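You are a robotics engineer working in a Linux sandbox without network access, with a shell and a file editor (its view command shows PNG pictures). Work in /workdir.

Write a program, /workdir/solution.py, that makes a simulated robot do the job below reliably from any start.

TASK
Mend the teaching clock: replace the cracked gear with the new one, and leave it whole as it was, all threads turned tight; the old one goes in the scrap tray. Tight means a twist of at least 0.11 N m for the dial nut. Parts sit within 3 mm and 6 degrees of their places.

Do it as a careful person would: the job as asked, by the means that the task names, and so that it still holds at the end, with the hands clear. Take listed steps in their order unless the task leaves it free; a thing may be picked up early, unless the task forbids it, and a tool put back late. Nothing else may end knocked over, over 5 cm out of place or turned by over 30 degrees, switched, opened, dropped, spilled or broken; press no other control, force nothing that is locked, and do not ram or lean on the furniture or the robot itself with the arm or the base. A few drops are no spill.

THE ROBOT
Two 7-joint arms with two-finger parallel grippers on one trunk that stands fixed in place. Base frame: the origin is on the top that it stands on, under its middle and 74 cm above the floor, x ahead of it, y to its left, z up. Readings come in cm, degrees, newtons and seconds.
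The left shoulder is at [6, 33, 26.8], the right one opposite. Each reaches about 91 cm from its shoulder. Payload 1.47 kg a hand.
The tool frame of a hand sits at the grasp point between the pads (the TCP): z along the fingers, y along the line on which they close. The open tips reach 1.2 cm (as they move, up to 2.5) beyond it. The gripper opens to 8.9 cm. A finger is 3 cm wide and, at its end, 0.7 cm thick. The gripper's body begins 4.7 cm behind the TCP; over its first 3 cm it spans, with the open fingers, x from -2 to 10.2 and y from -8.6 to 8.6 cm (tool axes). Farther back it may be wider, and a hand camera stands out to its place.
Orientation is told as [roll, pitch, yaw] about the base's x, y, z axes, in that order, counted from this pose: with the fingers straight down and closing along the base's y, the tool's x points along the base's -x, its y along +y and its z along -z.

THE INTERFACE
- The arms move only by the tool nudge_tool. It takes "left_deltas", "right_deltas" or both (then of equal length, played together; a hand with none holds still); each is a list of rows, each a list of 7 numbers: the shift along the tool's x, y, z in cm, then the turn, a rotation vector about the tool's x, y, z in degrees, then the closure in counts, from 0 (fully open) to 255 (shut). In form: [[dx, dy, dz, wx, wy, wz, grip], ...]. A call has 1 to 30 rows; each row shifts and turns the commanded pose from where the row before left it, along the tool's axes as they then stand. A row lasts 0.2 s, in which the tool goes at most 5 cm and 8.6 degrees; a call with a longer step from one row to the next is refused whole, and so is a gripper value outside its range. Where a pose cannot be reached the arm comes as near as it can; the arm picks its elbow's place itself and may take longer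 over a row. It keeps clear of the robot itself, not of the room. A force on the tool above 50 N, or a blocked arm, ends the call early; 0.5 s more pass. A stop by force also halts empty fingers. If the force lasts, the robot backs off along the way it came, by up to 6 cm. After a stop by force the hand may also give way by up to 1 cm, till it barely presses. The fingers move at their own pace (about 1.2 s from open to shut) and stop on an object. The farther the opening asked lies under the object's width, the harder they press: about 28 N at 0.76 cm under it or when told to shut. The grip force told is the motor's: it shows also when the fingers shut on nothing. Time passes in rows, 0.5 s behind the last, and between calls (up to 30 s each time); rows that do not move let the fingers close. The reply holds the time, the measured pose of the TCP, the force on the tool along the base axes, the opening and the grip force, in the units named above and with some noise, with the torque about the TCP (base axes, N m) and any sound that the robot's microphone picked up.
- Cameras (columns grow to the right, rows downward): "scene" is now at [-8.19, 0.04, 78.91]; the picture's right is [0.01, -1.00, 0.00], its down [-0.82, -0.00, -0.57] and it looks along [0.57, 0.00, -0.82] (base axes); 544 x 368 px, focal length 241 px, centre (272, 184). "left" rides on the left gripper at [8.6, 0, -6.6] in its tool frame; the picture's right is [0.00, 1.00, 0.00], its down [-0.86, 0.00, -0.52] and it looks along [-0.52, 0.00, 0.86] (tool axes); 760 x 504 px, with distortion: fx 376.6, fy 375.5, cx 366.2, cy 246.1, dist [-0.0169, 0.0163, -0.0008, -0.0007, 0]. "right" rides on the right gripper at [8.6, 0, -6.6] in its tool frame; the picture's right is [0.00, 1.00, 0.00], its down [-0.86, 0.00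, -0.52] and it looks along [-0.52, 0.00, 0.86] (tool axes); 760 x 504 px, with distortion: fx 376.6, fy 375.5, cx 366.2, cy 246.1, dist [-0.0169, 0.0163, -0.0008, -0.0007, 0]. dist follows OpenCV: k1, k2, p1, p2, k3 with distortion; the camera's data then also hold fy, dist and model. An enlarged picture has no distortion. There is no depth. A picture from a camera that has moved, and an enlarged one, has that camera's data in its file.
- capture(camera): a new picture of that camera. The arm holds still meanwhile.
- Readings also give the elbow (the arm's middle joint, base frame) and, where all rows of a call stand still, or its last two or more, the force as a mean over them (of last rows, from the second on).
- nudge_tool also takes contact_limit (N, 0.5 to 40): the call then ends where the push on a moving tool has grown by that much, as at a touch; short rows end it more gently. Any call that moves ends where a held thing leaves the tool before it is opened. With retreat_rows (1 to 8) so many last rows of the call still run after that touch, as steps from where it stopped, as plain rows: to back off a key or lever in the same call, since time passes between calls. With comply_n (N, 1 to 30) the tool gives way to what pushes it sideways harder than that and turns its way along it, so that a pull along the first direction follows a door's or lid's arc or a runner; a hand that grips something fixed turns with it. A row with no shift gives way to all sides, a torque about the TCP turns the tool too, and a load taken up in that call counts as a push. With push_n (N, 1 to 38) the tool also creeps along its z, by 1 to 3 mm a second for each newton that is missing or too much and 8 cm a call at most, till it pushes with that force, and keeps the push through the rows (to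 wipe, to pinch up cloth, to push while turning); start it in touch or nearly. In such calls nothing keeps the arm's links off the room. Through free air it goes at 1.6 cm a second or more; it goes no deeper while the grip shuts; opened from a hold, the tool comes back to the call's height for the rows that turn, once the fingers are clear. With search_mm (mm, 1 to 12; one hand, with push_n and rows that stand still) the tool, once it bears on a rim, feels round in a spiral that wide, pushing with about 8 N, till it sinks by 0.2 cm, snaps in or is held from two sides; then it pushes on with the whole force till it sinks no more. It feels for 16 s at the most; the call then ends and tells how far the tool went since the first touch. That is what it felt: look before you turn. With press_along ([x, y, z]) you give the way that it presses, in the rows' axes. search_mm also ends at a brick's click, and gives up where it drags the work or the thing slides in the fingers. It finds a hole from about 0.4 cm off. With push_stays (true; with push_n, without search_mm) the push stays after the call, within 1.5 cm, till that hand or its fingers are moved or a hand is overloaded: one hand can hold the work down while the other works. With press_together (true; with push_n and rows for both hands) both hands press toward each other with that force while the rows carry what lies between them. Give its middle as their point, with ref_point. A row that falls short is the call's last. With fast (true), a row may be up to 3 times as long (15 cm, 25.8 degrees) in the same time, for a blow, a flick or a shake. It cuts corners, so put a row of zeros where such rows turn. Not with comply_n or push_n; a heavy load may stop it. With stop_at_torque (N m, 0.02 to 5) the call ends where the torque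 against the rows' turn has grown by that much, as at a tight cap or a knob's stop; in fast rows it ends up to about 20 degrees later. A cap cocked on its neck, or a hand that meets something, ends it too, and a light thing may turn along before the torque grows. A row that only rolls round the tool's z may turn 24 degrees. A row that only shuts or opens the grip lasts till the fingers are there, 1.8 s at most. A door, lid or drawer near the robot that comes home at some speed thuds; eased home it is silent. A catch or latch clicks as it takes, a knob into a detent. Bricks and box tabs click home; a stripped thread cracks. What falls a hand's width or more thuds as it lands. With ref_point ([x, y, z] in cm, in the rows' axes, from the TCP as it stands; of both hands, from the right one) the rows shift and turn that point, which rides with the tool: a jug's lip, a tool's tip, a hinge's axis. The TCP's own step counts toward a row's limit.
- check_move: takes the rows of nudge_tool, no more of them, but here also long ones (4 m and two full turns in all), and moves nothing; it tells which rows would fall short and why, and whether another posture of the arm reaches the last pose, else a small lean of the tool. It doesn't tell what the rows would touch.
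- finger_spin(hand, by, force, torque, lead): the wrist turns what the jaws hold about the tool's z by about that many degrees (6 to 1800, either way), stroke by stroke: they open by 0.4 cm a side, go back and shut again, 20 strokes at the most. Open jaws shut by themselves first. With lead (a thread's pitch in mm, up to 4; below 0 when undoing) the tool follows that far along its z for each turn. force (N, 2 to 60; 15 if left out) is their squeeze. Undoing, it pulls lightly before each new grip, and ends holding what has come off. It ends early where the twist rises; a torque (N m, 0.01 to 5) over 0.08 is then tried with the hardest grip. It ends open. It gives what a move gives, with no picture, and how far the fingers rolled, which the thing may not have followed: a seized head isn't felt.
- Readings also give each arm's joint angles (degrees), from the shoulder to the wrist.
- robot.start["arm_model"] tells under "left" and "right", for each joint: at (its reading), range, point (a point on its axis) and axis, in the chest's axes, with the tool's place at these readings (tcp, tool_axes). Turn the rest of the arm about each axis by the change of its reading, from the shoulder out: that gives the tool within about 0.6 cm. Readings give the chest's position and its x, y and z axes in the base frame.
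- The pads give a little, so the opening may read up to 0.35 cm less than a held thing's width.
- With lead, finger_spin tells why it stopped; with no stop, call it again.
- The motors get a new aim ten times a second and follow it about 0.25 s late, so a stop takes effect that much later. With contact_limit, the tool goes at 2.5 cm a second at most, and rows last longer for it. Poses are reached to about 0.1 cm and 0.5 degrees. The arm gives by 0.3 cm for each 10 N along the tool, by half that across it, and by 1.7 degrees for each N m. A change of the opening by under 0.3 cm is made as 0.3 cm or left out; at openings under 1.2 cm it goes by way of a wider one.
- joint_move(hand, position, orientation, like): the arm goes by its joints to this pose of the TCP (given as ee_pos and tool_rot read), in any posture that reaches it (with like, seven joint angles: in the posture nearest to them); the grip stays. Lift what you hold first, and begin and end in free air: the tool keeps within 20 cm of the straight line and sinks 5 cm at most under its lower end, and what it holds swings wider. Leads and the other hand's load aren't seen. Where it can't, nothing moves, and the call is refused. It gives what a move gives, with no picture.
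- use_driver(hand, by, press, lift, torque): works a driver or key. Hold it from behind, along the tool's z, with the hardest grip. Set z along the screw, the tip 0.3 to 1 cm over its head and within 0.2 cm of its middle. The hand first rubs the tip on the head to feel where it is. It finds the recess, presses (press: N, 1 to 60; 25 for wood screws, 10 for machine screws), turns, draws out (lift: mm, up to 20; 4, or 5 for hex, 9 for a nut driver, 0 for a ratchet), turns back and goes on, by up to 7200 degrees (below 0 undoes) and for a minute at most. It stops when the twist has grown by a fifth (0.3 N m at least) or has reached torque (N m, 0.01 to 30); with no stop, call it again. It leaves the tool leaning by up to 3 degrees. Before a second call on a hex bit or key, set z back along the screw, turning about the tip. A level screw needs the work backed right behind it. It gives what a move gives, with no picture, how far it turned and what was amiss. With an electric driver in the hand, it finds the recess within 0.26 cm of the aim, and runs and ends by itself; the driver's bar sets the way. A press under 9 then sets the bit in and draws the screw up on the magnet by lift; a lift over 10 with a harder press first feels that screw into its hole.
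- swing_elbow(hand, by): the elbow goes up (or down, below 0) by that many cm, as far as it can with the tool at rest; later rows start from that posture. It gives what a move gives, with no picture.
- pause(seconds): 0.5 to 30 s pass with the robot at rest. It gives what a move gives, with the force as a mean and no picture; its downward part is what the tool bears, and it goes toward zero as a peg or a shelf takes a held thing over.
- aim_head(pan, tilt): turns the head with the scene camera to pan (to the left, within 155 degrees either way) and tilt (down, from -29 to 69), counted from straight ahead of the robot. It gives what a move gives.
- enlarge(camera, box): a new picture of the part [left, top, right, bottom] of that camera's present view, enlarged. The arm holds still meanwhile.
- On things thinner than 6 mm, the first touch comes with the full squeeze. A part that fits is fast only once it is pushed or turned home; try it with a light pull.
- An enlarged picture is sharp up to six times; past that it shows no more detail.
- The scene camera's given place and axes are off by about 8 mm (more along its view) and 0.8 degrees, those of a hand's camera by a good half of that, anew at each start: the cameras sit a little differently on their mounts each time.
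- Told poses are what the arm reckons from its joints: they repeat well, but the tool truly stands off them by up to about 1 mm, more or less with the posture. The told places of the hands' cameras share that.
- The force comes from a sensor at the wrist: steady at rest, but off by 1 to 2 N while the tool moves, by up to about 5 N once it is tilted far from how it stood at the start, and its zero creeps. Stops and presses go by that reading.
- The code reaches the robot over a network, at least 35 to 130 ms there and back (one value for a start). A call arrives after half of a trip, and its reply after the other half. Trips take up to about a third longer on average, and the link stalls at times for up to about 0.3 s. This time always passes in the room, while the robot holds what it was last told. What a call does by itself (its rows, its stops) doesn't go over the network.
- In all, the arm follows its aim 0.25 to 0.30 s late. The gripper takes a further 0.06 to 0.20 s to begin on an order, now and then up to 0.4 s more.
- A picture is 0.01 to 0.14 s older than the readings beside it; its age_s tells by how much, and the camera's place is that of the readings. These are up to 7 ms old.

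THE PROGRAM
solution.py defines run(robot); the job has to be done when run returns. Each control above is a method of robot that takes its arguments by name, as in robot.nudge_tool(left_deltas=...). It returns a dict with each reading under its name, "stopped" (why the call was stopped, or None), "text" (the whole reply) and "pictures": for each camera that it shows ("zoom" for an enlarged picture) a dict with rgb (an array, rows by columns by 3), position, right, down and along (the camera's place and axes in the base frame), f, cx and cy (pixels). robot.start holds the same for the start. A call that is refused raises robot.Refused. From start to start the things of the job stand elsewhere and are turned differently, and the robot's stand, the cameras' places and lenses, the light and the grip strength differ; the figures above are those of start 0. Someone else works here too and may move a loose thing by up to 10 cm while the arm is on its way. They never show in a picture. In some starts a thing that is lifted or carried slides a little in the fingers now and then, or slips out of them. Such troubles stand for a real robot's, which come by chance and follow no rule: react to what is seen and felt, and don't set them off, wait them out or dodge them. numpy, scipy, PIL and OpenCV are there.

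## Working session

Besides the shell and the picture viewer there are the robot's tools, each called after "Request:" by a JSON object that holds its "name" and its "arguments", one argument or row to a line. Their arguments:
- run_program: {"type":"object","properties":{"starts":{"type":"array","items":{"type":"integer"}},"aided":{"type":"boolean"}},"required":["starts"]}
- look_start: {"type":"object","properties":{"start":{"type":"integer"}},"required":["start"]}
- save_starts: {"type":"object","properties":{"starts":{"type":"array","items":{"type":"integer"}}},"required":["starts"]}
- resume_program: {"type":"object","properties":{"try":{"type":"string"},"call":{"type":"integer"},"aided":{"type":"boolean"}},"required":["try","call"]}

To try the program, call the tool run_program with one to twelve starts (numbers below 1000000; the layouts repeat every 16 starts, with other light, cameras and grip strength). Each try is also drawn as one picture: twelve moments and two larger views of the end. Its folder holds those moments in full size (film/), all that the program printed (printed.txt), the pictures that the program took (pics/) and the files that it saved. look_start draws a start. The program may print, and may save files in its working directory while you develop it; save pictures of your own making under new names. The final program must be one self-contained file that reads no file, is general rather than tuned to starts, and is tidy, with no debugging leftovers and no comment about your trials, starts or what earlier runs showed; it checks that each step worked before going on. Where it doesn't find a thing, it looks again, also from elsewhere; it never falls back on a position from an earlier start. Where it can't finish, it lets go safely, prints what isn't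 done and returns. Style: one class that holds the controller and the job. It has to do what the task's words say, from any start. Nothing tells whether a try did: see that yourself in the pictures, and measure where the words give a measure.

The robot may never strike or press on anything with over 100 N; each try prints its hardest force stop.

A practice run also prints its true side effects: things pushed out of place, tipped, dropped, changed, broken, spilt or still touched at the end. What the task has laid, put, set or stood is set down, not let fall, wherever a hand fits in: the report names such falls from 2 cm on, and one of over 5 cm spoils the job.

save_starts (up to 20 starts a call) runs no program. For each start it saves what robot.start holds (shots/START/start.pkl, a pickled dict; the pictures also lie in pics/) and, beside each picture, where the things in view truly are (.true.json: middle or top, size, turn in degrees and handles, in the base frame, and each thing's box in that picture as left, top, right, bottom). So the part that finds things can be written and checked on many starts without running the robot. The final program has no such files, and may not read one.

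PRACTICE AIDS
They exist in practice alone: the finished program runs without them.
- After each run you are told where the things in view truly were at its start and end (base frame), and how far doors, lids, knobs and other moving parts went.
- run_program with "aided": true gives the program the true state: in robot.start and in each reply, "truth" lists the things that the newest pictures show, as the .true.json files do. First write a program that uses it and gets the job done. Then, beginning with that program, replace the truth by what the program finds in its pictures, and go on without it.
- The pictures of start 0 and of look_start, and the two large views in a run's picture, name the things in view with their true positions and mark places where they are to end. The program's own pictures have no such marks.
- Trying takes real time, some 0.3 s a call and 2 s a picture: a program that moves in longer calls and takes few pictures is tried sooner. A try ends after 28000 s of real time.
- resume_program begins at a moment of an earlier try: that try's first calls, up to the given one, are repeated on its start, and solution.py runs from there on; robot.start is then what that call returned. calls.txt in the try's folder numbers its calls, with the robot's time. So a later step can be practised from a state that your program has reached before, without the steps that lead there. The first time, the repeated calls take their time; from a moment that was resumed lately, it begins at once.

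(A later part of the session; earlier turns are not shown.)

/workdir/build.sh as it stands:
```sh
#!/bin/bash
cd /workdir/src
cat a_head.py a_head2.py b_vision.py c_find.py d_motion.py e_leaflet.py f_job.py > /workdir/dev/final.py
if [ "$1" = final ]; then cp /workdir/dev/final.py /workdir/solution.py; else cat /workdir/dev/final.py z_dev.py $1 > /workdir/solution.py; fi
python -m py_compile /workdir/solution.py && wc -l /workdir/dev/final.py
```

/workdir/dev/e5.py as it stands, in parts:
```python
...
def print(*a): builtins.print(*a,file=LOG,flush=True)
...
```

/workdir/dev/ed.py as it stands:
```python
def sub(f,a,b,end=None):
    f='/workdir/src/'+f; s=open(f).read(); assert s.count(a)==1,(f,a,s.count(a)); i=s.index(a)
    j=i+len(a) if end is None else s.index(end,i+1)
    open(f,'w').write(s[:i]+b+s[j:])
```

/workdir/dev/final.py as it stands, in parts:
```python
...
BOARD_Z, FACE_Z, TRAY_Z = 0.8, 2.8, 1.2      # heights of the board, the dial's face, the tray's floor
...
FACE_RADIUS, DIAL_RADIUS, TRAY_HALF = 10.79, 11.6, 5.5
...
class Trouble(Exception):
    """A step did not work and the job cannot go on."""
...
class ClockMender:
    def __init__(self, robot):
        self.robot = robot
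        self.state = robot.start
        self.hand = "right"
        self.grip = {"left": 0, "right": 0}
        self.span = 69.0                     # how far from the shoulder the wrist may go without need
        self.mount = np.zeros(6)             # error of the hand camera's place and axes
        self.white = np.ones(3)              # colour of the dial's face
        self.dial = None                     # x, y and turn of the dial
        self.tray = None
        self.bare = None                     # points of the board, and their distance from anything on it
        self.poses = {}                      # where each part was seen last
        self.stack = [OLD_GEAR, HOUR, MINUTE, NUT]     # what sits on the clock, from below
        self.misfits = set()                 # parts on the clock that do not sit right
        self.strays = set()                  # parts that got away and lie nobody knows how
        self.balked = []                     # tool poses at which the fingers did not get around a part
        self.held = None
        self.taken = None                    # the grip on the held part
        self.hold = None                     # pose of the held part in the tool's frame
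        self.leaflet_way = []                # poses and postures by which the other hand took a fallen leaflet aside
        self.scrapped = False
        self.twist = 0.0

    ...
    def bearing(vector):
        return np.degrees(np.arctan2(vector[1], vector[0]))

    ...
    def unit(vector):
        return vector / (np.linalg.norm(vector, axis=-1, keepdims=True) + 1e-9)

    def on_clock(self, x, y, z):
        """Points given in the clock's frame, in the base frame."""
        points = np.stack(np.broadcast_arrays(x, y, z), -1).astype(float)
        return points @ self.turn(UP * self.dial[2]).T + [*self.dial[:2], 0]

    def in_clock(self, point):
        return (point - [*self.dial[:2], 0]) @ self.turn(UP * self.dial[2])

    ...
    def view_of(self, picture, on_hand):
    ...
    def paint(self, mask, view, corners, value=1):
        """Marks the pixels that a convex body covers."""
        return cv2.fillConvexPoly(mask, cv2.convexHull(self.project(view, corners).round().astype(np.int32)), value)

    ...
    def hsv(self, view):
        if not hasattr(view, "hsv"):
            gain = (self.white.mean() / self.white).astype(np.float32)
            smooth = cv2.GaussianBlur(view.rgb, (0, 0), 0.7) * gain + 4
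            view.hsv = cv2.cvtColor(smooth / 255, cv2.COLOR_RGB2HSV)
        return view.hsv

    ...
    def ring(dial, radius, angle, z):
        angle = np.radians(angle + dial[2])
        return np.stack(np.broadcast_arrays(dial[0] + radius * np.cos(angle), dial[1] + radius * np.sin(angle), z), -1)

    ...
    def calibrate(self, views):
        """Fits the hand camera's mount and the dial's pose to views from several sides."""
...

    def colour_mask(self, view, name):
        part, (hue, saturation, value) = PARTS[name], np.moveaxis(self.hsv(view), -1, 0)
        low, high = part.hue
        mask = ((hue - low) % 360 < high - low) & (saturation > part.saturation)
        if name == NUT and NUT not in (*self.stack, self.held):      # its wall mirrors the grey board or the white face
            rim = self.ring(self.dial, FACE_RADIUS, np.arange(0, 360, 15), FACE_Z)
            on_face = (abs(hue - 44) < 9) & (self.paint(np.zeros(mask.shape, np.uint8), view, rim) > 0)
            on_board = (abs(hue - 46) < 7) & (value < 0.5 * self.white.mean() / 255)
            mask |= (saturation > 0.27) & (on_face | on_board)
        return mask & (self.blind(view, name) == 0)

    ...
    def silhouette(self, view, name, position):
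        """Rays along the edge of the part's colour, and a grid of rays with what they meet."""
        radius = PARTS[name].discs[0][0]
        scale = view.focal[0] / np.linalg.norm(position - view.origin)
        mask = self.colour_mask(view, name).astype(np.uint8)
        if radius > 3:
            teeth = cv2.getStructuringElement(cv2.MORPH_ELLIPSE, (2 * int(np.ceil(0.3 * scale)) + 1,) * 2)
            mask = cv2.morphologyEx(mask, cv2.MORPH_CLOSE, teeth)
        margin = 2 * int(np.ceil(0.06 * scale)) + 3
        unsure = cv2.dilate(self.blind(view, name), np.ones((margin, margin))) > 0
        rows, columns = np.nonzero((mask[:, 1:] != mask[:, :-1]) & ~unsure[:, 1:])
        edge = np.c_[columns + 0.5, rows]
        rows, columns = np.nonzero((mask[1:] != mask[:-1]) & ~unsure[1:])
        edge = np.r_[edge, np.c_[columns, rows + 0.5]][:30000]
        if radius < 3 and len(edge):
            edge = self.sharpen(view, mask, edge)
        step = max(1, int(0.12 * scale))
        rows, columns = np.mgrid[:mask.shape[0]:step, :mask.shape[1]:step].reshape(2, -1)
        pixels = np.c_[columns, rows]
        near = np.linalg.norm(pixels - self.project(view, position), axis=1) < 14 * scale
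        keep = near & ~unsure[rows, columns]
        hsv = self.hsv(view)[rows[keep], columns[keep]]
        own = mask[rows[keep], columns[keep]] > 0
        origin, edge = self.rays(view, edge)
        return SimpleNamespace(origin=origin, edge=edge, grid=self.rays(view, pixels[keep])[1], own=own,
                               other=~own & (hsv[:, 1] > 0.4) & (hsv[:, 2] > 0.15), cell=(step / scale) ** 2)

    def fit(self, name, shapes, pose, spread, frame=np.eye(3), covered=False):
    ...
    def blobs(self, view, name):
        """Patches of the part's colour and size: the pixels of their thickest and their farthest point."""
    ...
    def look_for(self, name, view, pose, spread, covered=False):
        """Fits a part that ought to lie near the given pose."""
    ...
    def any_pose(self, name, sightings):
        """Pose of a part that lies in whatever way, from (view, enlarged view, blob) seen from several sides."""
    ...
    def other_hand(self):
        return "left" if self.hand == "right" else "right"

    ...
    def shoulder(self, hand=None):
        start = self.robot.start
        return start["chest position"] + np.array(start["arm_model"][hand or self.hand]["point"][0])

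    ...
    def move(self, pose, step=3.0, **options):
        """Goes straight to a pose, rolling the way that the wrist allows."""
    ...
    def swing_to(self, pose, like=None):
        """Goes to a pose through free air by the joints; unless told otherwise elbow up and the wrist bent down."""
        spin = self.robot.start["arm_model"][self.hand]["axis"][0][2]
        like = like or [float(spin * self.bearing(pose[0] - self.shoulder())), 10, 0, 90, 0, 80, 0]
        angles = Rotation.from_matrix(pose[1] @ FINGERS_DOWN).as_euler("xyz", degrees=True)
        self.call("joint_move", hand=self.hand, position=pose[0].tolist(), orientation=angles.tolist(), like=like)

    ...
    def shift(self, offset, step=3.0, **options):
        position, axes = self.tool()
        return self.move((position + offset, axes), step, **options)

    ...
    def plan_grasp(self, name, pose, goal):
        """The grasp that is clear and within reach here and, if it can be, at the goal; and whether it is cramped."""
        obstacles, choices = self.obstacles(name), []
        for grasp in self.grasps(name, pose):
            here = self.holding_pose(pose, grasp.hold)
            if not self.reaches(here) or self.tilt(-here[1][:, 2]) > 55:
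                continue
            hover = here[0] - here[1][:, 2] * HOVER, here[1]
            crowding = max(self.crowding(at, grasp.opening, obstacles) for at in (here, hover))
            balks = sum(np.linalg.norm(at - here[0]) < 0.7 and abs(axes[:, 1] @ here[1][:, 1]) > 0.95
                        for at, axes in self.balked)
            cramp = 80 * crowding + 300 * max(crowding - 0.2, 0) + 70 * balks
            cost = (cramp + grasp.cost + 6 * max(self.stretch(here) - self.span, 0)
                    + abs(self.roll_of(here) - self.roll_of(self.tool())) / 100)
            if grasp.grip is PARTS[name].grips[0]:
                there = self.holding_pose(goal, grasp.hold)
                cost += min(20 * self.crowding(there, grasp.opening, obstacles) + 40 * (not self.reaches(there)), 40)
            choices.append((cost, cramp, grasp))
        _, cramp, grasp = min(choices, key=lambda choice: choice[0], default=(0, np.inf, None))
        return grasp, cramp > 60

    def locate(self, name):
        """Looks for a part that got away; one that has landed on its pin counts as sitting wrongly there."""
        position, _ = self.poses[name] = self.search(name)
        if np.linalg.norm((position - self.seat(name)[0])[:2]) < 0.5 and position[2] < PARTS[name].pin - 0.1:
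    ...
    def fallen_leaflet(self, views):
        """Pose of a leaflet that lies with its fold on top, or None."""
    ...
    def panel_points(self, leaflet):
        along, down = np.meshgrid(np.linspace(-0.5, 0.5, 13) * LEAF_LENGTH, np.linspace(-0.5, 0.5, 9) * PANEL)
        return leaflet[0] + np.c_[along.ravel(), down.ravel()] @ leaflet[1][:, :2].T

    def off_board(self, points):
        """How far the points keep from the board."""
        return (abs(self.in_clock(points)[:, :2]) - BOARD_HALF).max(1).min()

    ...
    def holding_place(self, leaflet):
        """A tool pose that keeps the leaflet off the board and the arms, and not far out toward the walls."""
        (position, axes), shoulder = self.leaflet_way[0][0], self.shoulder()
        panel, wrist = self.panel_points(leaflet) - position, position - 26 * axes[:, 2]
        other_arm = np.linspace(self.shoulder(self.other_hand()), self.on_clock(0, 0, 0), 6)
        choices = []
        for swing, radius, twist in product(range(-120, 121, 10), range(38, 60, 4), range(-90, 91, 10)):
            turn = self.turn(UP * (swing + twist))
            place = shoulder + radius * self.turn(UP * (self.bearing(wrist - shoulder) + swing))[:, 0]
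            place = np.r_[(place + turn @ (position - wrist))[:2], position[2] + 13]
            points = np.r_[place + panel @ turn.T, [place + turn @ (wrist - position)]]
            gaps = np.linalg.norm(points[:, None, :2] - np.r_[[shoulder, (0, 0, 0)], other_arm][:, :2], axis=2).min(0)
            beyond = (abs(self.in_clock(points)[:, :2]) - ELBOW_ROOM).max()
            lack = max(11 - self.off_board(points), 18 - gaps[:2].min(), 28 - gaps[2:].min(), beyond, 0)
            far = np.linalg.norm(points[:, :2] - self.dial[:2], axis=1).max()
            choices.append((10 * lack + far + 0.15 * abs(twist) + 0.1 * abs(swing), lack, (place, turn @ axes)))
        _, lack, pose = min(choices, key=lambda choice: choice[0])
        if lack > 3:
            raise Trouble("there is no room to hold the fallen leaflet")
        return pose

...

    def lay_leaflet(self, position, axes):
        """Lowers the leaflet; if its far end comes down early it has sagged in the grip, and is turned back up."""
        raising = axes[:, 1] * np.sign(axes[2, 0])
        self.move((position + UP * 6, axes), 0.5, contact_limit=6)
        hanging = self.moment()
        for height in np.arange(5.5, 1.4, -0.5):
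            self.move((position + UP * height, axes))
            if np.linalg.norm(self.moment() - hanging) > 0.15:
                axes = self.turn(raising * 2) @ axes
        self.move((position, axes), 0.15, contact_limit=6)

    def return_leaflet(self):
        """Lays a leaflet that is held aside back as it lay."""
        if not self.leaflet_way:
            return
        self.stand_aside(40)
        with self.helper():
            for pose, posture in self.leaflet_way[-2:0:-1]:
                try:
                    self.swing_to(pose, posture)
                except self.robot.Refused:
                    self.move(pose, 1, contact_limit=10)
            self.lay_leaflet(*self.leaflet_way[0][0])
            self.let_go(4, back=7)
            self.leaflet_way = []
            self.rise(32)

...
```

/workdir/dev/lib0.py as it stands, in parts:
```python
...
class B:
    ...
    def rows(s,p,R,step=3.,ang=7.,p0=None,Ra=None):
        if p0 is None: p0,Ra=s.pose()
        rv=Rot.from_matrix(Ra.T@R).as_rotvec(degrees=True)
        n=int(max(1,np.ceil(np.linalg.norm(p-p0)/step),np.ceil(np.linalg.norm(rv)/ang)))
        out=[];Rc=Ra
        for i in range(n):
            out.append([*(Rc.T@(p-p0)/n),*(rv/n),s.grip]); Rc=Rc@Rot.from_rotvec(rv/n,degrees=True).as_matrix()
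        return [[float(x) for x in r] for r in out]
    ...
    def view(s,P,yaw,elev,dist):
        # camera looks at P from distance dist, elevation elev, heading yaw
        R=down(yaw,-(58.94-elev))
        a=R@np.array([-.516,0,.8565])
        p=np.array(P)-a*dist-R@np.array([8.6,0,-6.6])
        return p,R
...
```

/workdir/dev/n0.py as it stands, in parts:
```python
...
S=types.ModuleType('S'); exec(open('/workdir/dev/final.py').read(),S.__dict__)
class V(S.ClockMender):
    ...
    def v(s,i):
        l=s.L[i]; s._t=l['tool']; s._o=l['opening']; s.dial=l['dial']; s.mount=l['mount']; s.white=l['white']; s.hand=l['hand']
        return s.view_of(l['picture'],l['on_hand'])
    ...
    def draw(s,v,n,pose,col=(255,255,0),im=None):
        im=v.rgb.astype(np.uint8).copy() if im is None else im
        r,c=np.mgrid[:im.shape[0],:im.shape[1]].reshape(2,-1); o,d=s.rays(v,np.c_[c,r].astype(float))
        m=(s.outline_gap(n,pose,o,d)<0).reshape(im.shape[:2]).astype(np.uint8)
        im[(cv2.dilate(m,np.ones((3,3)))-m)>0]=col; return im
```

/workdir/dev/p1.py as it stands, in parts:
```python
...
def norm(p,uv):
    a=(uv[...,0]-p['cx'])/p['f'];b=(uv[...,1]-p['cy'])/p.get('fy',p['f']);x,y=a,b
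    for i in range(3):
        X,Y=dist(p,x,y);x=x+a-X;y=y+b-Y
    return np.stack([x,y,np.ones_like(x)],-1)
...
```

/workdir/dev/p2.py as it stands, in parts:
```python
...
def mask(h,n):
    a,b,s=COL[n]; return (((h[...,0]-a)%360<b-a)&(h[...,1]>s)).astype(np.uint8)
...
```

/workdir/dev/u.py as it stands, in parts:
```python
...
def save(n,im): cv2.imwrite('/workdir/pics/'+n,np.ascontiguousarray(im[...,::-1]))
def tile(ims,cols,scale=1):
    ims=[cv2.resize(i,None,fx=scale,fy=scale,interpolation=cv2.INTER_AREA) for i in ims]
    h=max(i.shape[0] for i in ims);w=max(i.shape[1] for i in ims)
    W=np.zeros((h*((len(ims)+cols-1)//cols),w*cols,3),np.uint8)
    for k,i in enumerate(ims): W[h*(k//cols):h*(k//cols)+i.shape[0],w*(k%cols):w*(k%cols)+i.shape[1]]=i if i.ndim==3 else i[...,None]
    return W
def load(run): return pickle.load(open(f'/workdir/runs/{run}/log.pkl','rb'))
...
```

```bash
cd /workdir; cut -c1-230 runs/041_start139/log.txt | sed -n 18,100p; python - <<'E'
import json,glob
for f in sorted(glob.glob('/workdir/runs/039_start139/pics/*.json'))[:12]: print(f.split('/')[-1], json.load(open(f)).get('position'))
E
cat runs/040_start139/printed.txt | head -30 | cut -c1-900; head -45 runs/039_start139/calls.txt | awk '{printf "%s:%s:%s  ",$1,$2,$4}'
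```

```text
 . #21 t=28.3 n7  [ 49.94 -39.91  46.05] roll 47 F[-1.7, -1.0, 0.9] Mz -0.01 op 8.88 qr48,-34,-48,107,-6,72,-37  
 > t=28 #21 grip_leaflet([ 42.99 -10.84  11.49])
 = grip_leaflet False
 > t=28 #21 grip_leaflet([ 42.99 -10.84  11.49])
  . #22 t=32.0 n0  [ 31.68 -34.68  32.02] roll -129 F[-3.1, -2.2, 1.3] Mz -0.38 op 8.88 qr-41,-21,-10,142,48,111,110  
  . #23 t=41.8 n0  [ 31.71 -34.7   32.04] roll -129 F[-3.3, -2.2, 1.5] Mz -0.40 op 8.88 qr-72,10,26,131,-133,-95,-81  
  . #24 t=43.4 n1  [ 31.7  -34.71  32.02] roll -129 F[-3.3, -2.1, 1.5] Mz -0.41 op 4.00 qr-72,10,26,131,-133,-95,-81  
  . #25 t=50.4 n16 cont=6 [ 31.61 -34.56  16.08] roll -129 F[-3.1, -2.2, 1.6] Mz -0.38 op 4.00 qr-70,36,22,132,-141,-73,-96  
  . #26 t=54.6 n18 cont=5 [ 32.76 -28.27  13.81] roll -142 F[-2.8, -2.7, 1.4] Mz -0.31 op 4.00 qr-67,38,26,139,-134,-63,-100  
  . #27 t=56.2 n1  [ 32.65 -28.15  14.  ] roll -142 F[-5.1, -0.9, 7.4] Mz -0.25 op 0.32 qr-67,38,26,139,-134,-63,-100  
 = grip_leaflet True
 > t=56 #27 carry_leaflet([ 32.65 -28.15  27.  ])
  . #28 t=62.0 n13 cont=10 [ 32.85 -28.14  26.72] roll -143 F[-3.0, -2.2, -1.4] Mz -0.35 op 0.32 qr-69,12,32,141,-127,-82,-88  
 > t=62 #28 carry_leaflet([ 32.65 -28.15  44.  ])
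  . #29 t=67.1 n9 cont=10 [ 32.81 -28.25  35.32] roll -142 F[-3.7, -2.7, -1.6] Mz -0.44 op 0.32 qr-119,35,97,130,-142,-72,-50  
  . #30 t=71.2 n9 cont=10 [ 32.62 -28.1   44.08] roll -142 F[-2.9, -2.6, -1.2] Mz -0.34 op 0.32 qr-126,33,111,120,-138,-79,-38  
 > t=71 #30 find_clock()
  . #31 t=72.5 n0 pan=0tilt=55 [ 32.63 -28.11  44.05] roll -142 F[-2.9, -2.4, -1.2] Mz -0.34 op 0.32 qr-126,33,111,120,-138,-79,-38  
 = find_clock True
 = holding_place(<-6.98 -3.71 11.49|-148.8 1.0 -175.1>) <-17.36 -45.06 27.00|110.0 24.6 119.4>
 > t=72 #33 carry_leaflet(<-17.36 -45.06 27.00|110.0 24.6 119.4>)
  . #34 t=79.1 n14 cont=10 <-23.08 -21.74 38.34|110.2 24.8 133.3> roll -134 F[-3.4, -2.3, -1.0] Mz -0.36 op 0.32 qr-95,37,78,104,-143,-76,-42  
  . #35 t=85.0 n14 cont=10 <-20.27 -33.33 32.63|109.7 24.5 125.7> roll -134 F[-3.6, -2.3, -1.7] Mz -0.38 op 0.32 qr-74,51,60,81,-149,-74,-39  
  ? right hand out of reach, approached as far as the arm can: row 14 (row 14: joint 6 at its end (1 is at the shoulder); short by 1.1 cm and 1.0 degrees)
  . #36 t=90.9 n14 cont=10 <-17.58 -44.11 27.46|110.3 24.8 119.9> roll -135 F[-4.1, -2.6, -0.8] Mz -0.33 op 0.32 qr-46,76,46,23,-152,-90,-28  
 > t=91 #36 choose_arm()
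> t=91 #36 survey()
 . #37 t=95.6 n0  <-0.02 -0.01 34.99|-179.9 0.1 -82.9> roll 0 F[0.4, 0.1, 0.0] Mz 0.00 op 8.88 ql42,13,0,80,-0,86,0  
 . #39 t=99.5 n15  <10.06 -2.04 22.95|-179.9 0.2 36.6> roll 110 F[0.3, -0.2, 0.5] Mz 0.00 op 4.05 ql45,22,-15,88,6,70,106  
 . #41 t=103.7 n17  <-10.09 -1.95 22.93|-179.8 -0.1 -103.6> roll -10 F[0.5, -0.1, 0.3] Mz 0.00 op 4.05 ql45,17,10,96,-3,68,-8  
 . #43 t=107.4 n15  <0.07 0.02 16.01|-179.8 -0.1 132.2> roll -145 F[0.3, -0.3, 0.3] Mz 0.00 op 4.05 ql25,18,19,107,-7,56,-140  
 = calibrate((v10,v11,v12,v13)) True dial [45.89 -5.48 40.09] mount [ 0.02 -0.55 -0.4   0.48 -0.53 -0.06]
 = find_tray((v10,v11,v12,v13)) [ 22.38 -14.82   1.2 ]
> t=107 #44 withdraw()
 . #45 t=108.9 n1  <1.34 1.56 16.02|-179.8 -0.1 132.8> roll -145 F[0.4, -0.3, 0.1] Mz 0.00 op 4.56 ql25,18,19,107,-7,56,-140  
 . #46 t=109.9 n2  <1.30 1.57 18.84|-179.8 -0.1 132.7> roll -145 F[0.7, 0.0, 0.1] Mz 0.00 op 4.56 ql25,16,19,104,-6,61,-141  
 . #47 t=111.2 n3  <0.80 5.49 28.04|-179.7 0.0 132.8> roll -145 F[0.5, 0.1, 0.2] Mz 0.00 op 4.56 ql23,4,20,103,-1,72,-144  
 > t=111 #47 return_leaflet()
  . #48 t=112.6 n4  <0.76 5.54 41.95|-179.7 -0.1 132.6> roll -145 F[0.9, 0.0, 0.0] Mz 0.00 op 4.56 ql24,8,21,76,-3,96,-143  
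  . #49 t=115.4 n10  <32.31 32.02 46.25|180.0 -0.1 132.4> roll 164 F[0.3, -0.5, 0.6] Mz -0.01 op 4.56 ql96,-27,-76,77,-27,108,-175  
  . #50 t=117.2 n0  <-18.79 -31.87 32.61|109.7 24.5 126.0> roll -134 F[-3.8, -2.3, -0.6] Mz -0.36 op 0.32 qr-73,50,57,82,-147,-75,-41  
  . #51 t=118.7 n0  <-21.63 -20.29 38.33|110.2 24.9 133.8> roll -134 F[-3.4, -1.9, -1.1] Mz -0.37 op 0.32 qr-94,34,75,105,-141,-77,-44  
  . #52 t=120.3 n0  <-24.71 -8.73 44.08|110.1 24.6 139.8> roll -142 F[-2.8, -2.2, -1.1] Mz -0.31 op 0.32 qr-125,34,111,120,-139,-79,-37  
  . #53 t=121.4 n0  <-24.64 -8.96 35.24|110.2 24.1 139.5> roll -143 F[-3.0, -2.1, -1.2] Mz -0.34 op 0.32 qr-119,35,97,131,-142,-72,-51  
  . #54 t=123.6 n0  <-24.58 -8.93 26.68|110.5 24.1 139.2> roll -143 F[-3.0, -2.1, -1.0] Mz -0.33 op 0.32 qr-67,12,29,141,-127,-82,-88  
  . #55 t=127.0 n14 cont=6 <-24.68 -8.79 20.05|110.1 25.0 140.0> roll -141 F[-2.8, -2.0, -0.9] Mz -0.33 op 0.32 qr-65,25,26,142,-130,-72,-97  
  . #56 t=128.0 n2  <-24.70 -8.76 20.01|110.2 25.1 140.0> roll -141 F[-2.7, -2.1, -1.1] Mz -0.31 op 0.32 qr-65,25,26,142,-130,-72,-97  
  . #57 t=128.8 n1  <-24.77 -8.84 19.47|109.8 24.4 139.8> roll -141 F[-3.0, -2.0, -1.5] Mz -0.36 op 0.32 qr-65,26,26,141,-131,-72,-97  
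  . #58 t=129.9 n2  <-24.78 -8.84 19.49|109.8 24.4 139.8> roll -141 F[-2.9, -2.1, -1.5] Mz -0.33 op 0.32 qr-65,26,26,141,-131,-72,-97  
  . #59 t=130.7 n1  <-24.67 -8.81 19.01|109.9 24.7 139.4> roll -142 F[-3.6, -1.7, -1.0] Mz -0.42 op 0.32 qr-65,27,25,142,-130,-71,-98  
  . #60 t=131.7 n2  <-24.71 -8.85 19.02|109.9 24.7 139.4> roll -142 F[-3.3, -2.0, -1.3] Mz -0.39 op 0.32 qr-65,27,25,142,-130,-71,-98  
  . #61 t=132.5 n1  <-24.73 -8.77 18.53|110.1 24.5 139.9> roll -142 F[-2.9, -1.9, -1.2] Mz -0.34 op 0.32 qr-65,28,25,141,-131,-70,-98  
  . #62 t=133.5 n2  <-24.73 -8.77 18.54|110.1 24.5 139.9> roll -142 F[-2.8, -2.0, -1.3] Mz -0.33 op 0.32 qr-65,28,25,141,-131,-70,-98  
  . #63 t=134.3 n1  <-24.72 -8.75 17.93|110.1 24.5 139.9> roll -142 F[-2.9, -1.9, -0.8] Mz -0.35 op 0.32 qr-65,29,25,141,-131,-70,-98  
  . #64 t=135.4 n2  <-24.73 -8.75 17.96|110.1 24.5 139.9> roll -142 F[-2.8, -1.8, -0.6] Mz -0.34 op 0.32 qr-65,29,25,141,-131,-70,-98  
  . #65 t=136.2 n1  <-24.73 -8.92 17.49|110.0 24.5 139.9> roll -141 F[-3.1, -2.2, -0.9] Mz -0.36 op 0.32 qr-64,30,24,141,-132,-69,-99  
  . #66 t=137.2 n2  <-24.73 -8.91 17.51|110.1 24.5 139.9> roll -142 F[-3.1, -2.0, -0.9] Mz -0.37 op 0.32 qr-64,30,24,141,-131,-69,-99  
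  . #67 t=138.0 n1  <-24.73 -8.76 17.00|110.1 24.5 139.9> roll -142 F[-2.8, -2.3, -1.5] Mz -0.33 op 0.32 qr-64,31,24,141,-132,-68,-99  
  . #68 t=139.1 n2  <-24.73 -8.76 17.01|110.1 24.5 139.9> roll -142 F[-2.9, -2.3, -1.5] Mz -0.34 op 0.32 qr-64,31,24,141,-132,-68,-99  
  . #69 t=139.9 n1  <-24.70 -8.82 16.45|109.7 24.8 139.7> roll -141 F[-3.2, -1.8, -0.8] Mz -0.36 op 0.32 qr-64,33,24,141,-132,-68,-100  
  . #70 t=140.9 n2  <-24.69 -8.82 16.48|109.7 24.8 139.8> roll -141 F[-3.0, -2.2, -0.8] Mz -0.34 op 0.32 qr-64,33,24,141,-132,-68,-100  
  . #71 t=141.7 n1  <-24.78 -8.87 16.04|109.8 24.6 139.3> roll -142 F[-3.1, -2.3, -1.2] Mz -0.36 op 0.32 qr-64,33,24,141,-132,-67,-101  
  . #72 t=142.7 n2  <-24.78 -8.87 16.04|109.9 24.6 139.3> roll -142 F[-3.1, -2.2, -1.2] Mz -0.37 op 0.32 qr-64,33,24,141,-132,-67,-101  
  . #73 t=143.6 n1  <-24.72 -8.79 15.54|110.0 24.7 140.0> roll -141 F[-3.3, -2.4, -0.8] Mz -0.39 op 0.32 qr-64,34,23,140,-132,-67,-101  
  . #74 t=144.6 n2  <-24.69 -8.75 15.45|110.0 24.7 140.0> roll -141 F[-2.8, -1.8, -1.0] Mz -0.32 op 0.32 qr-64,34,23,140,-132,-67,-101  
  . #75 t=147.2 n10 cont=6 <-24.74 -8.84 14.04|109.7 25.1 139.9> roll -140 F[-4.0, -2.1, 0.9] Mz -0.33 op 0.28 qr-64,38,23,139,-133,-65,-103  
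  . #76 t=148.6 n1  <-24.74 -8.84 14.05|110.3 24.6 140.1> roll -142 F[-3.2, -2.1, 1.4] Mz -0.38 op 4.00 qr-64,37,23,139,-133,-65,-102  
  . #77 t=150.2 n5  <-29.75 -13.27 16.23|110.4 24.6 140.1> roll -128 F[-3.3, -1.9, 1.4] Mz -0.39 op 4.00 qr-67,35,18,132,-140,-75,-98  
  . #78 t=152.1 n6  <-29.74 -13.20 32.00|110.5 24.5 140.2> roll -128 F[-3.0, -1.7, 1.2] Mz -0.36 op 4.00 qr-72,10,27,131,-133,-95,-82  
wall 294
000_left.json [40.9, 11.09, 32.83]
000_right.json [26.69, -16.86, 38.8]
000_scene.json [-8.69, -1.27, 78.48]
007_scene.json [-8.18, -0.0, 78.91]
009_scene.json [-9.14, -4.79, 79.61]
011_scene.json [-9.14, 4.81, 79.61]
013_scene.json [-6.34, 0.01, 81.99]
017_right.json [37.74, 3.33, 51.95]
019_right.json [43.14, -3.82, 52.1]
021_right.json [48.68, -10.8, 52.09]
042_scene.json [-8.18, 0.01, 78.91]
043_zoom.json [-8.18, 0.01, 78.91]
{'left_ee_pos': [48.89, -9.69, 39.96], 'left_tool_rot': [0.0, -0.7, 2.7], 'left_wrist_force': [0.1, 0.8, 0.9], 'left_moment': [-0.09, 0.03, 0.0], 'left_opening': 4.48, 'left_grip_force': 0.2, 'left_joint angles': [41.4, 43.8, 14.3, 24.1, -11.2, 112.2, -129.8], 'left_elbow': [23.11, 16.21, 44.41], 'left hand out of reach, approached as far as the arm can': 'row 1 (row 1: the arm is stretched; short by 4.0 cm and 0.0 degrees)', 'right_ee_pos': [60.63, -48.88, 27.35], 'right_tool_rot': [70.2, -24.9, -21.0], 'right_wrist_force': [-4.2, -2.2, -0.9], 'right_moment': [-0.32, 0.43, -0.36], 'right_opening': 0.32, 'right_grip_force': 24.9, 'right_joint angles': [-52.9, 69.5, 45.5, 39.9, -149.7, -83.3, -33.4], 'right_elbow': [26.31, -53.7, 33.63], "left joints allow a turn about the tool's z of": [40.0, -310.0]}
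t: 545.5
left_ee_pos: [48.89, -9.69, 39.96]
left_tool_rot: [0.0, -0.7, 2.7]
left_wrist_force: [0.1, 0.8, 0.9]
left_moment: [-0.09, 0.03, 0.0]
left_opening: 4.48
left_grip_force: 0.2
left_joint angles: [41.4, 43.8, 14.3, 24.1, -11.2, 112.2, -129.8]
left_elbow: [23.11, 16.21, 44.41]
left hand out of reach, approached as far as the arm can: row 1 (row 1: the arm is stretched; short by 4.0 cm and 0.0 degrees)
right_ee_pos: [60.63, -48.88, 27.35]
right_tool_rot: [70.2, -24.9, -21.0]
right_wrist_force: [-4.2, -2.2, -0.9]
right_moment: [-0.32, 0.43, -0.36]
right_opening: 0.32
right_grip_force: 24.9
right_joint angles: [-52.9, 69.5, 45.5, 39.9, -149.7, -83.3, -33.4]
right_elbow: [26.31, -53.7, 33.63]
left joints allow a turn about the tool's z of: [40.0, -310.0]
chest position: [0.01, 0.01, 26.81]
chest axes: [[1.0, 0.0, -0.0001], [0.0, 1.0, 0.0], [0.0001, 0.0, 1.0]]
head pan, tilt: [0.0, 54.9]
[[-175.0, 175.0], [-116.0, 118.0], [-175.0, 175.0], [-3.0, 181.0], [-175.0, 175.0], [-95.0, 178.0], [-175.0, 175.0]]
same every row is in reach
left every row is in reach
down every row is in reach
t: 547.2
left_ee_pos: [48.86, -9.7, 39.88]
left_tool_rot: [0.1, -0.6, 2.7]
1:1.4:nudge_tool  2:5.2:nudge_tool  3:6.5:nudge_tool  4:8.5:nudge_tool  5:9.7:aim_head  6:9.8:capture  7:11.3:aim_head  8:11.4:capture  9:13.3:aim_head  10:13.4:capture  11:14.9:aim_head  12:15.0:capture  13:19.6:joint_move  14:20.4:nudge_tool  15:20.5:capture  16:21.8:nudge_tool  17:21.9:capture  18:23.1:nudge_tool  19:23.2:capture  20:26.0:nudge_tool  21:28.0:nudge_tool  22:31.7:joint_move  23:39.6:joint_move  24:41.3:nudge_tool  25:48.3:nudge_tool  26:52.6:nudge_tool  27:54.0:nudge_tool  28:59.8:nudge_tool  29:64.8:nudge_tool  30:68.9:nudge_tool  31:70.2:aim_head  32:70.3:capture  33:70.4:enlarge  34:76.8:nudge_tool  35:82.7:nudge_tool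  36:88.6:nudge_tool  37:93.1:joint_move  38:93.2:capture  39:97.0:nudge_tool  40:97.1:capture  41:101.4:nudge_tool  42:101.5:capture  43:105.1:nudge_tool  44:105.2:capture  45:106.8:nudge_tool  
```

```bash
cd /workdir; ls runs/040_start139/film runs/041_start139/film; python - <<'E'
import cv2,numpy as np,glob
a=cv2.imread('/workdir/runs/039_start139/film/10_522s.png'); d=cv2.imread('/workdir/runs/039_start139/film/11_568s.png')
f=sorted(glob.glob('/workdir/runs/040_start139/film/*.png')); b=cv2.imread(f[-3] if len(f)>3 else f[0])
g=[x for x in sorted(glob.glob('/workdir/runs/041_start139/film/*.png')) if 90<int(x.split('_')[-1][:-5])<116]; c=cv2.imread(g[0]); print(f,g)
ims=[cv2.resize(i[20:350,330:620],None,fx=1.3,fy=1.3) for i in (a,d,b,c)]
cv2.imwrite('/workdir/pics/c.png',np.hstack(ims))
E
```

```text
runs/040_start139/film:
00_0s.png
01_26s.png
02_53s.png
03_76s.png
04_104s.png
05_130s.png
06_179s.png
07_226s.png
08_279s.png
09_348s.png
10_445s.png
11_551s.png

runs/041_start139/film:
00_0s.png
01_10s.png
02_15s.png
03_26s.png
04_42s.png
05_62s.png
06_73s.png
07_85s.png
08_100s.png
09_115s.png
10_138s.png
11_152s.png
['/workdir/runs/040_start139/film/00_0s.png', '/workdir/runs/040_start139/film/01_26s.png', '/workdir/runs/040_start139/film/02_53s.png', '/workdir/runs/040_start139/film/03_76s.png', '/workdir/runs/040_start139/film/04_104s.png', '/workdir/runs/040_start139/film/05_130s.png', '/workdir/runs/040_start139/film/06_179s.png', '/workdir/runs/040_start139/film/07_226s.png', '/workdir/runs/040_start139/film/08_279s.png', '/workdir/runs/040_start139/film/09_348s.png', '/workdir/runs/040_start139/film/10_445s.png', '/workdir/runs/040_start139/film/11_551s.png'] ['/workdir/runs/041_start139/film/08_100s.png', '/workdir/runs/041_start139/film/09_115s.png']
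```

View /workdir/pics/c.png

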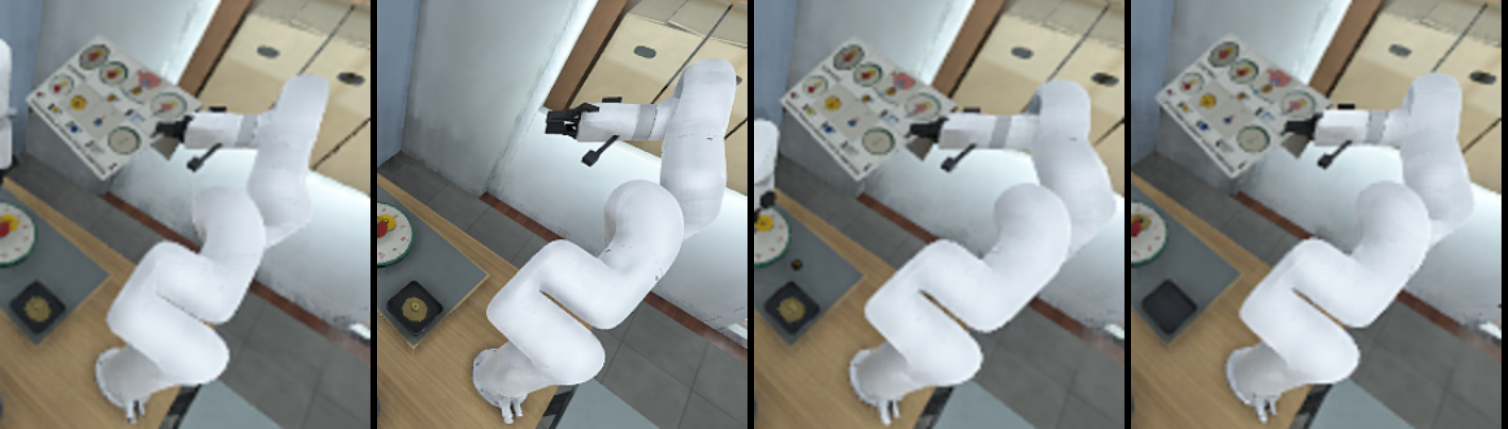

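```bash
cd /workdir; for r in 03[5678]_start*; do :; done; for d in runs/03[568]_start* runs/037_start* runs/041*; do n=${d##*start}; l=$((n%16)); if [ $l = 9 -o $l = 11 ]; then echo "$d L$l $(grep -a 'holding_place' $d/log.txt | cut -d')' -f2) :: $(grep -a -B1 -m1 -E '> t=[0-9]+ #[0-9]+ choose_arm' <(sed -n '/holding_place/,$p' $d/log.txt) | head -1 | grep -o 'q[rl][-0-9,]*')"; fi; done; sed -n '/holding_place/,/choose_arm/p' runs/036_start121/log.txt | cut -c1-170; python - <<'E'
import pickle
s=pickle.load(open('/workdir/shots/11/start.pkl','rb')); print(s['arm_model']['right'])
E
```

```text
runs/035_start105 L9  <-7.89 -35.98 28.93|95.7 -31.0 64.0> :: qr22,46,-44,104,-34,-69,-12
runs/035_start107 L11  <-15.54 -43.98 27.03|110.0 24.8 118.6> :: qr-44,72,26,28,-134,-91,-34
runs/036_start121 L9  <-7.85 -36.56 29.16|95.1 -31.1 64.9> :: qr21,47,-45,102,-36,-70,-11
runs/036_start123 L11  <-16.64 -44.02 27.16|110.1 24.5 118.7> :: qr-46,74,41,27,-147,-88,-30
runs/037_start105 L9  <-8.02 -35.90 28.99|95.7 -31.4 64.6> :: qr21,46,-43,103,-36,-69,-12
runs/037_start107 L11  <-15.17 -43.78 27.11|110.4 24.7 119.0> :: qr-46,75,45,24,-152,-89,-28
runs/037_start121 L9  <-7.90 -36.79 29.29|95.5 -30.7 64.0> :: qr21,46,-44,103,-36,-69,-13
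runs/037_start123 L11  <-16.65 -43.84 27.44|109.9 24.2 119.0> :: qr-45,74,43,26,-149,-89,-28
runs/037_start57 L9  <-8.71 -37.62 28.61|95.6 -30.9 63.8> :: qr21,47,-44,103,-35,-69,-12
runs/037_start73 L9  <-9.74 -36.69 28.34|94.6 -30.5 63.7> :: qr23,48,-46,103,-32,-70,-12
runs/037_start89 L9  <-7.31 -38.30 28.51|95.9 -30.3 64.7> :: qr21,47,-44,103,-35,-70,-12
runs/037_start91 L11  <-21.86 -42.78 27.28|109.1 24.9 119.0> :: qr-56,75,52,28,-157,-94,-31
runs/041_start139 L11  <-17.36 -45.06 27.00|110.0 24.6 119.4> :: qr-46,76,46,23,-152,-90,-28
 = holding_place(<24.55 -7.44 12.95|-148.7 1.6 -38.3>) <-7.85 -36.56 29.16|95.1 -31.1 64.9>
 > t=47 #20 carry_leaflet(<-7.85 -36.56 29.16|95.1 -31.1 64.9>)
  . #21 t=53.0 n13 cont=10 <7.64 -3.19 29.16|94.7 -31.0 49.8> roll -19 F[0.0, 0.4, -1.8] Mz -0.06 op 0.32 qr91,51,-54,112,53,-38,-56  
  . #22 t=58.7 n13 cont=10 <2.46 -14.24 29.18|95.3 -30.9 54.9> roll -3 F[0.0, 0.2, -1.6] Mz -0.03 op 0.32 qr70,38,-48,125,14,-52,-39  
  . #23 t=64.3 n13 cont=10 <-2.64 -25.42 29.09|95.1 -31.6 59.7> roll 12 F[-0.3, 0.5, -1.6] Mz -0.08 op 0.32 qr46,38,-47,121,-15,-62,-25  
  . #24 t=70.6 n13 cont=10 <-7.83 -36.57 29.28|95.1 -30.9 65.1> roll 28 F[-0.1, 0.1, -1.8] Mz -0.02 op 0.32 qr21,47,-45,102,-36,-70,-11  
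 > t=71 #24 choose_arm()
{'at': [82.15, -46.77, -53.02, 126.3, -35.64, 86.93, -138.03], 'range': [[-175.0, 175.0], [-116.0, 118.0], [-175.0, 175.0], [-3.0, 181.0], [-175.0, 175.0], [-95.0, 178.0], [-175.0, 175.0]], 'point': [[6.0, -33.0, 0.0], [6.0, -33.0, 0.0], [3.08, -54.15, 20.07], [7.53, -52.58, 22.37], [36.22, -32.82, 26.87], [36.22, -32.82, 26.87], [41.87, -27.73, 17.18]], 'axis': [[0.0, 0.0, 1.0], [-0.9906, 0.1366, 0.0], [-0.0995, -0.7217, 0.685], [-0.5212, 0.6242, 0.582], [0.7421, 0.6683, -0.0522], [-0.6692, 0.7431, 0.0002], [0.0009, 0.0011, -1.0]], 'slides': [False, False, False, False, False, False, False], 'tcp': [41.89, -27.71, 2.2], 'tool_axes': [[-1.0, -0.0006, -0.0009], [-0.0006, 1.0, 0.0011], [0.0009, 0.0011, -1.0]]}
```

```bash
cd /workdir/dev; export OMP_NUM_THREADS=1; cat > hp.py <<'E'
from n0 import *
import glob,re
UP=S.UP
def setup(run):
    m=V(run); idx=[i for i,l in enumerate(m.L) if l['on_hand']][:3]
    views=[m.v(i) for i in idx]; leaf=m.fallen_leaflet(views)
    st=pickle.load(open(f'/workdir/runs/{run}/states.pkl','rb')); d=pickle.loads(st[min(st)])
    m.dial=d['dial']; m.leaflet_way=d['leaflet_way']; m.hand='right' if d['hand']=='left' else 'left'
    return m,leaf
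if __name__=='__main__':
  for run in ('036_start123','035_start107','036_start121','035_start105'):
    m,leaflet=setup(run)
    (position, axes), shoulder = m.leaflet_way[0][0], m.shoulder()
    panel, wrist = m.panel_points(leaflet) - position, position - 26 * axes[:, 2]
    other_arm = np.linspace(m.shoulder(m.other_hand()), m.on_clock(0, 0, 0), 6)
    print(run, 'grip', position.round(1), 'wrist r', np.hypot(*(wrist-shoulder)[:2]).round(1), [np.round(q).astype(int).tolist() for _,q in m.leaflet_way][-2:])
    for radius in range(34,60,4):
      choices=[]
      for swing, twist in S.product(range(-120, 121, 10), range(-90, 91, 10)):
            turn = m.turn(UP * (swing + twist))
            place = shoulder + radius * m.turn(UP * (m.bearing(wrist - shoulder) + swing))[:, 0]
            place = np.r_[(place + turn @ (position - wrist))[:2], position[2] + 13]
            points = np.r_[place + panel @ turn.T, [place + turn @ (wrist - position)]]
            gaps = np.linalg.norm(points[:, None, :2] - np.r_[[shoulder, (0, 0, 0)], other_arm][:, :2], axis=2).min(0)
            beyond = (abs(m.in_clock(points)[:, :2]) - S.ELBOW_ROOM).max()
            lacks=(11 - m.off_board(points), 18 - gaps[:2].min(), 28 - gaps[2:].min(), beyond)
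            lack = max(*lacks, 0)
            far = np.linalg.norm(points[:, :2] - m.dial[:2], axis=1).max()
            choices.append((round(10 * lack + far + 0.15 * abs(twist) + 0.1 * abs(swing),1), round(lack,1), round(far), swing,twist,place.round(0).tolist(),np.round(lacks).tolist()))
      print('  ',radius,*min(choices))
E
python hp.py
```

```text
036_start123 grip [ 33.1 -27.8  14.2] wrist r 30.1 [[-73, 51, 60, 80, -149, -74, -38], [-46, 74, 41, 27, -147, -88, -30]]
   34 101.4 1.8 74 0 -60 [55.0, -46.0, 27.0] [0.0, -16.0, 2.0, -4.0]
   38 89.3 0.1 77 10 -70 [62.0, -43.0, 27.0] [-2.0, -20.0, 0.0, -2.0]
   42 86.2 0.4 75 0 -50 [60.0, -47.0, 27.0] [-1.0, -24.0, 0.0, -3.0]
   46 87.8 0 78 10 -60 [67.0, -43.0, 27.0] [-3.0, -28.0, -1.0, -2.0]
   50 80.9 0 75 0 -40 [63.0, -49.0, 27.0] [-3.0, -32.0, -2.0, -4.0]
   54 74.9 0 70 0 -30 [63.0, -48.0, 27.0] [-1.0, -33.0, -1.0, -7.0]
   58 68.4 0 65 0 -20 [63.0, -48.0, 27.0] [-0.0, -30.0, -0.0, -8.0]
035_start107 grip [ 32.8 -28.1  14. ] wrist r 29.9 [[-73, 50, 58, 81, -147, -75, -40], [-44, 72, 26, 28, -134, -91, -34]]
   34 94.7 1.1 75 0 -60 [55.0, -47.0, 27.0] [-0.0, -16.0, 1.0, -3.0]
   38 88.7 0 77 10 -70 [62.0, -44.0, 27.0] [-3.0, -20.0, -1.0, -1.0]
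   42 82.8 0 75 0 -50 [59.0, -48.0, 27.0] [-2.0, -24.0, -0.0, -3.0]
   46 88.3 0 78 10 -60 [67.0, -44.0, 27.0] [-4.0, -28.0, -2.0, -1.0]
   50 81.3 0 75 0 -40 [63.0, -50.0, 27.0] [-4.0, -32.0, -2.0, -4.0]
   54 75.2 0 71 0 -30 [63.0, -49.0, 27.0] [-2.0, -33.0, -1.0, -6.0]
   58 68.6 0 66 0 -20 [62.0, -49.0, 27.0] [-1.0, -30.0, -1.0, -7.0]
036_start121 grip [57.8 16.4 16.2] wrist r 54.4 [[46, 38, -47, 121, -15, -62, -25], [21, 47, -45, 102, -36, -70, -11]]
   34 90.5 0 69 -80 90 [63.0, -38.0, 29.0] [-1.0, -16.0, -5.0, -2.0]
   38 94.2 0 73 -80 90 [67.0, -39.0, 29.0] [-1.0, -20.0, -8.0, -3.0]
   42 97.9 0 76 -80 90 [71.0, -40.0, 29.0] [-2.0, -24.0, -10.0, -2.0]
   46 91.0 0 70 -70 90 [75.0, -30.0, 29.0] [-2.0, -28.0, -2.0, -12.0]
   50 94.8 0 74 -70 90 [79.0, -30.0, 29.0] [-5.0, -32.0, -5.0, -8.0]
   54 93.6 0 76 -60 80 [84.0, -21.0, 29.0] [-2.0, -36.0, -2.0, -2.0]
   58 102.6 0 82 -70 90 [87.0, -31.0, 29.0] [-11.0, -40.0, -11.0, -2.0]
035_start105 grip [57.3 17.2 15.9] wrist r 55.2 [[46, 38, -46, 121, -14, -61, -27], [22, 46, -44, 104, -34, -69, -12]]
   34 90.5 0 69 -80 90 [64.0, -38.0, 29.0] [-1.0, -16.0, -5.0, -2.0]
   38 94.2 0 73 -80 90 [68.0, -39.0, 29.0] [-1.0, -20.0, -8.0, -4.0]
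   42 97.9 0 76 -80 90 [71.0, -40.0, 29.0] [-2.0, -24.0, -10.0, -2.0]
   46 91.0 0 70 -70 90 [76.0, -29.0, 29.0] [-1.0, -28.0, -2.0, -12.0]
   50 94.8 0 74 -70 90 [79.0, -30.0, 29.0] [-4.0, -32.0, -5.0, -8.0]
   54 93.4 0 75 -60 80 [84.0, -21.0, 29.0] [-1.0, -36.0, -1.0, -2.0]
   58 102.5 0 82 -70 90 [87.0, -31.0, 29.0] [-11.0, -40.0, -11.0, -2.0]
```

```bash
cd /workdir/src; export OMP_NUM_THREADS=1; PYTHONPATH=$PYTHONPATH:../dev python - <<'E'
from ed import sub
import glob
def where(t):
    return [f for f in sorted(glob.glob('[a-f]*.py')) if t in open(f).read()][0]
def rep(a,b):
    f=where(a); s=open(f).read(); assert s.count(a)==1,(f,a); open(f,'w').write(s.replace(a,b))
rep("range(38, 60, 4)","range(38, 51, 4)")
rep('''            for pose, posture in self.leaflet_way[-2:0:-1]:
                try:
                    self.swing_to(pose, posture)
                except self.robot.Refused:
                    self.move(pose, 1, contact_limit=10)
''','''            for pose, posture in self.leaflet_way[-2:0:-1]:
                self.retrace(pose, posture)
''')
rep('''    def lay_leaflet(self''','''    def retrace(self, pose, posture):
        """Goes back to a stage of the leaflet's way; an arm that is stuck is eased off a little first."""
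        for _ in range(4):
            try:
                self.swing_to(pose, posture)
            except self.robot.Refused:
                self.move(pose, 1, contact_limit=10)
            position, axes = self.tool()
            if np.linalg.norm(position - pose[0]) < 2:
                return
            self.shift(2 * (self.unit(self.shoulder() - position) - axes[:, 2]), 0.5, contact_limit=10)
        raise Trouble("the leaflet cannot be carried back, and stays in the hand lest it fall")

    def lay_leaflet(self''')
rep('''        own = mask[rows[keep], columns[keep]] > 0
''','''        own = mask[rows[keep], columns[keep]] > 0
        other = (hsv[:, 1] > 0.4) & (hsv[:, 2] > 0.15)
        if position[2] < FACE_Z and np.hypot(*self.in_clock(position)[:2]) > DIAL_RADIUS:      # the dial may hide it
            other |= self.face_mask(view)[rows[keep], columns[keep]]
''')
rep('''other=~own & (hsv[:, 1] > 0.4) & (hsv[:, 2] > 0.15), cell''','''other=other & ~own, cell''')
rep('''            rim = self.ring(self.dial, FACE_RADIUS, np.arange(0, 360, 15), FACE_Z)
            on_face = (abs(hue - 44) < 9) & (self.paint(np.zeros(mask.shape, np.uint8), view, rim) > 0)
''','''            on_face = (abs(hue - 44) < 9) & self.face_mask(view, FACE_RADIUS)
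''')
rep("other |= self.face_mask(view)[","other |= self.face_mask(view, DIAL_RADIUS)[")
rep('''    def colour_mask(self''','''    def face_mask(self, view, radius):
        rim = self.ring(self.dial, radius, np.arange(0, 360, 10), FACE_Z)
        return self.paint(np.zeros(view.hidden.shape, np.uint8), view, rim) > 0

    def colour_mask(self''')
rep('''                    return grasp
            else:
                self.strays.add(name)
''','''                    return grasp
            else:
                self.strays.add(name)
                self.balked.append((position, axes))
''')
rep("# tool poses at which the fingers did not get around a part","# tool poses at which a part was not seen or not gripped")
E
cd ..; ./build.sh; cat > dev/t137.py <<'E'
from n0 import *
import json,glob
class F(S.ClockMender):
    def __init__(s,run,mod=None):
        s.run=run; st=int(run.split('start')[1])%16
        S.ClockMender.__init__(s,types.SimpleNamespace(start=pickle.load(open(f'/workdir/shots/{st}/start.pkl','rb'))))
    def tool(s): return s._t
    def reading(s,k): return s._o
    def v(s,i,o):
        f=glob.glob(f'/workdir/runs/{s.run}/pics/{i:03d}_*.json')[0]; p=json.load(open(f)); p['rgb']=cv2.imread(f[:-4]+'png')[...,::-1].copy()
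        if 'zoom' not in f:
            C=np.array([p[k] for k in ('right','down','along')]).T; T=np.array([[0,1,0],[-.857,0,-.515],[-.515,0,.857]]).T
            A=C@T.T; s._t=(np.array(p['position'])-A@[8.6,0,-6.6],A)
        s._o=o
        return s.view_of(p,True)
    f=V.f; draw=V.draw
if __name__=='__main__':
    m=F('039_start137'); m.hand='left'
    print(m.calibrate([m.v(i,4) for i in (37,40,42,45)]),m.dial,m.mount)
    m.stack=[S.NEW_GEAR,S.HOUR]; n=S.MINUTE
    sg=[]
    for a,b in ((250,251),(253,254),(256,257)):
        v=m.v(a,8.8); z=m.v(b,8.8); sg.append((v,z,m.blobs(v,n)[0]))
    pose,match=m.any_pose(n,sg); print(m.f(pose),match)
    ims=[]
    for i in (261,277,293,309,325,341,357):
        v=m.v(i,3.6); p,k=m.look_for(n,v,pose,S.LYING,covered=True); print(i,m.f(p),round(k,2)); ims.append(m.draw(v,n,p)[120:380,200:560])
    save('c.png',tile(ims[:6],3,1.3))
E
cd dev; python t137.py
```

```text
1781 /workdir/dev/final.py
True [54.3    2.613 45.872] [-0.053  0.007 -0.454  0.178  0.007  0.086]
<13.29 -1.98 0.80|0 0.0 109> 0.8667305848513902
261 <13.31 -1.97 0.79|0 -1.9 111> 0.93
277 <13.24 -1.98 0.80|0 -0.4 109> 0.93
293 <13.30 -1.99 0.79|1 -0.7 110> 0.92
309 <13.33 -1.99 0.80|-1 -2.4 111> 0.93
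325 <13.29 -1.99 0.81|0 -0.8 110> 0.92
341 <13.27 -1.98 0.81|-0 -1.6 110> 0.93
357 <13.31 -2.02 0.79|0 0.5 109> 0.92
```

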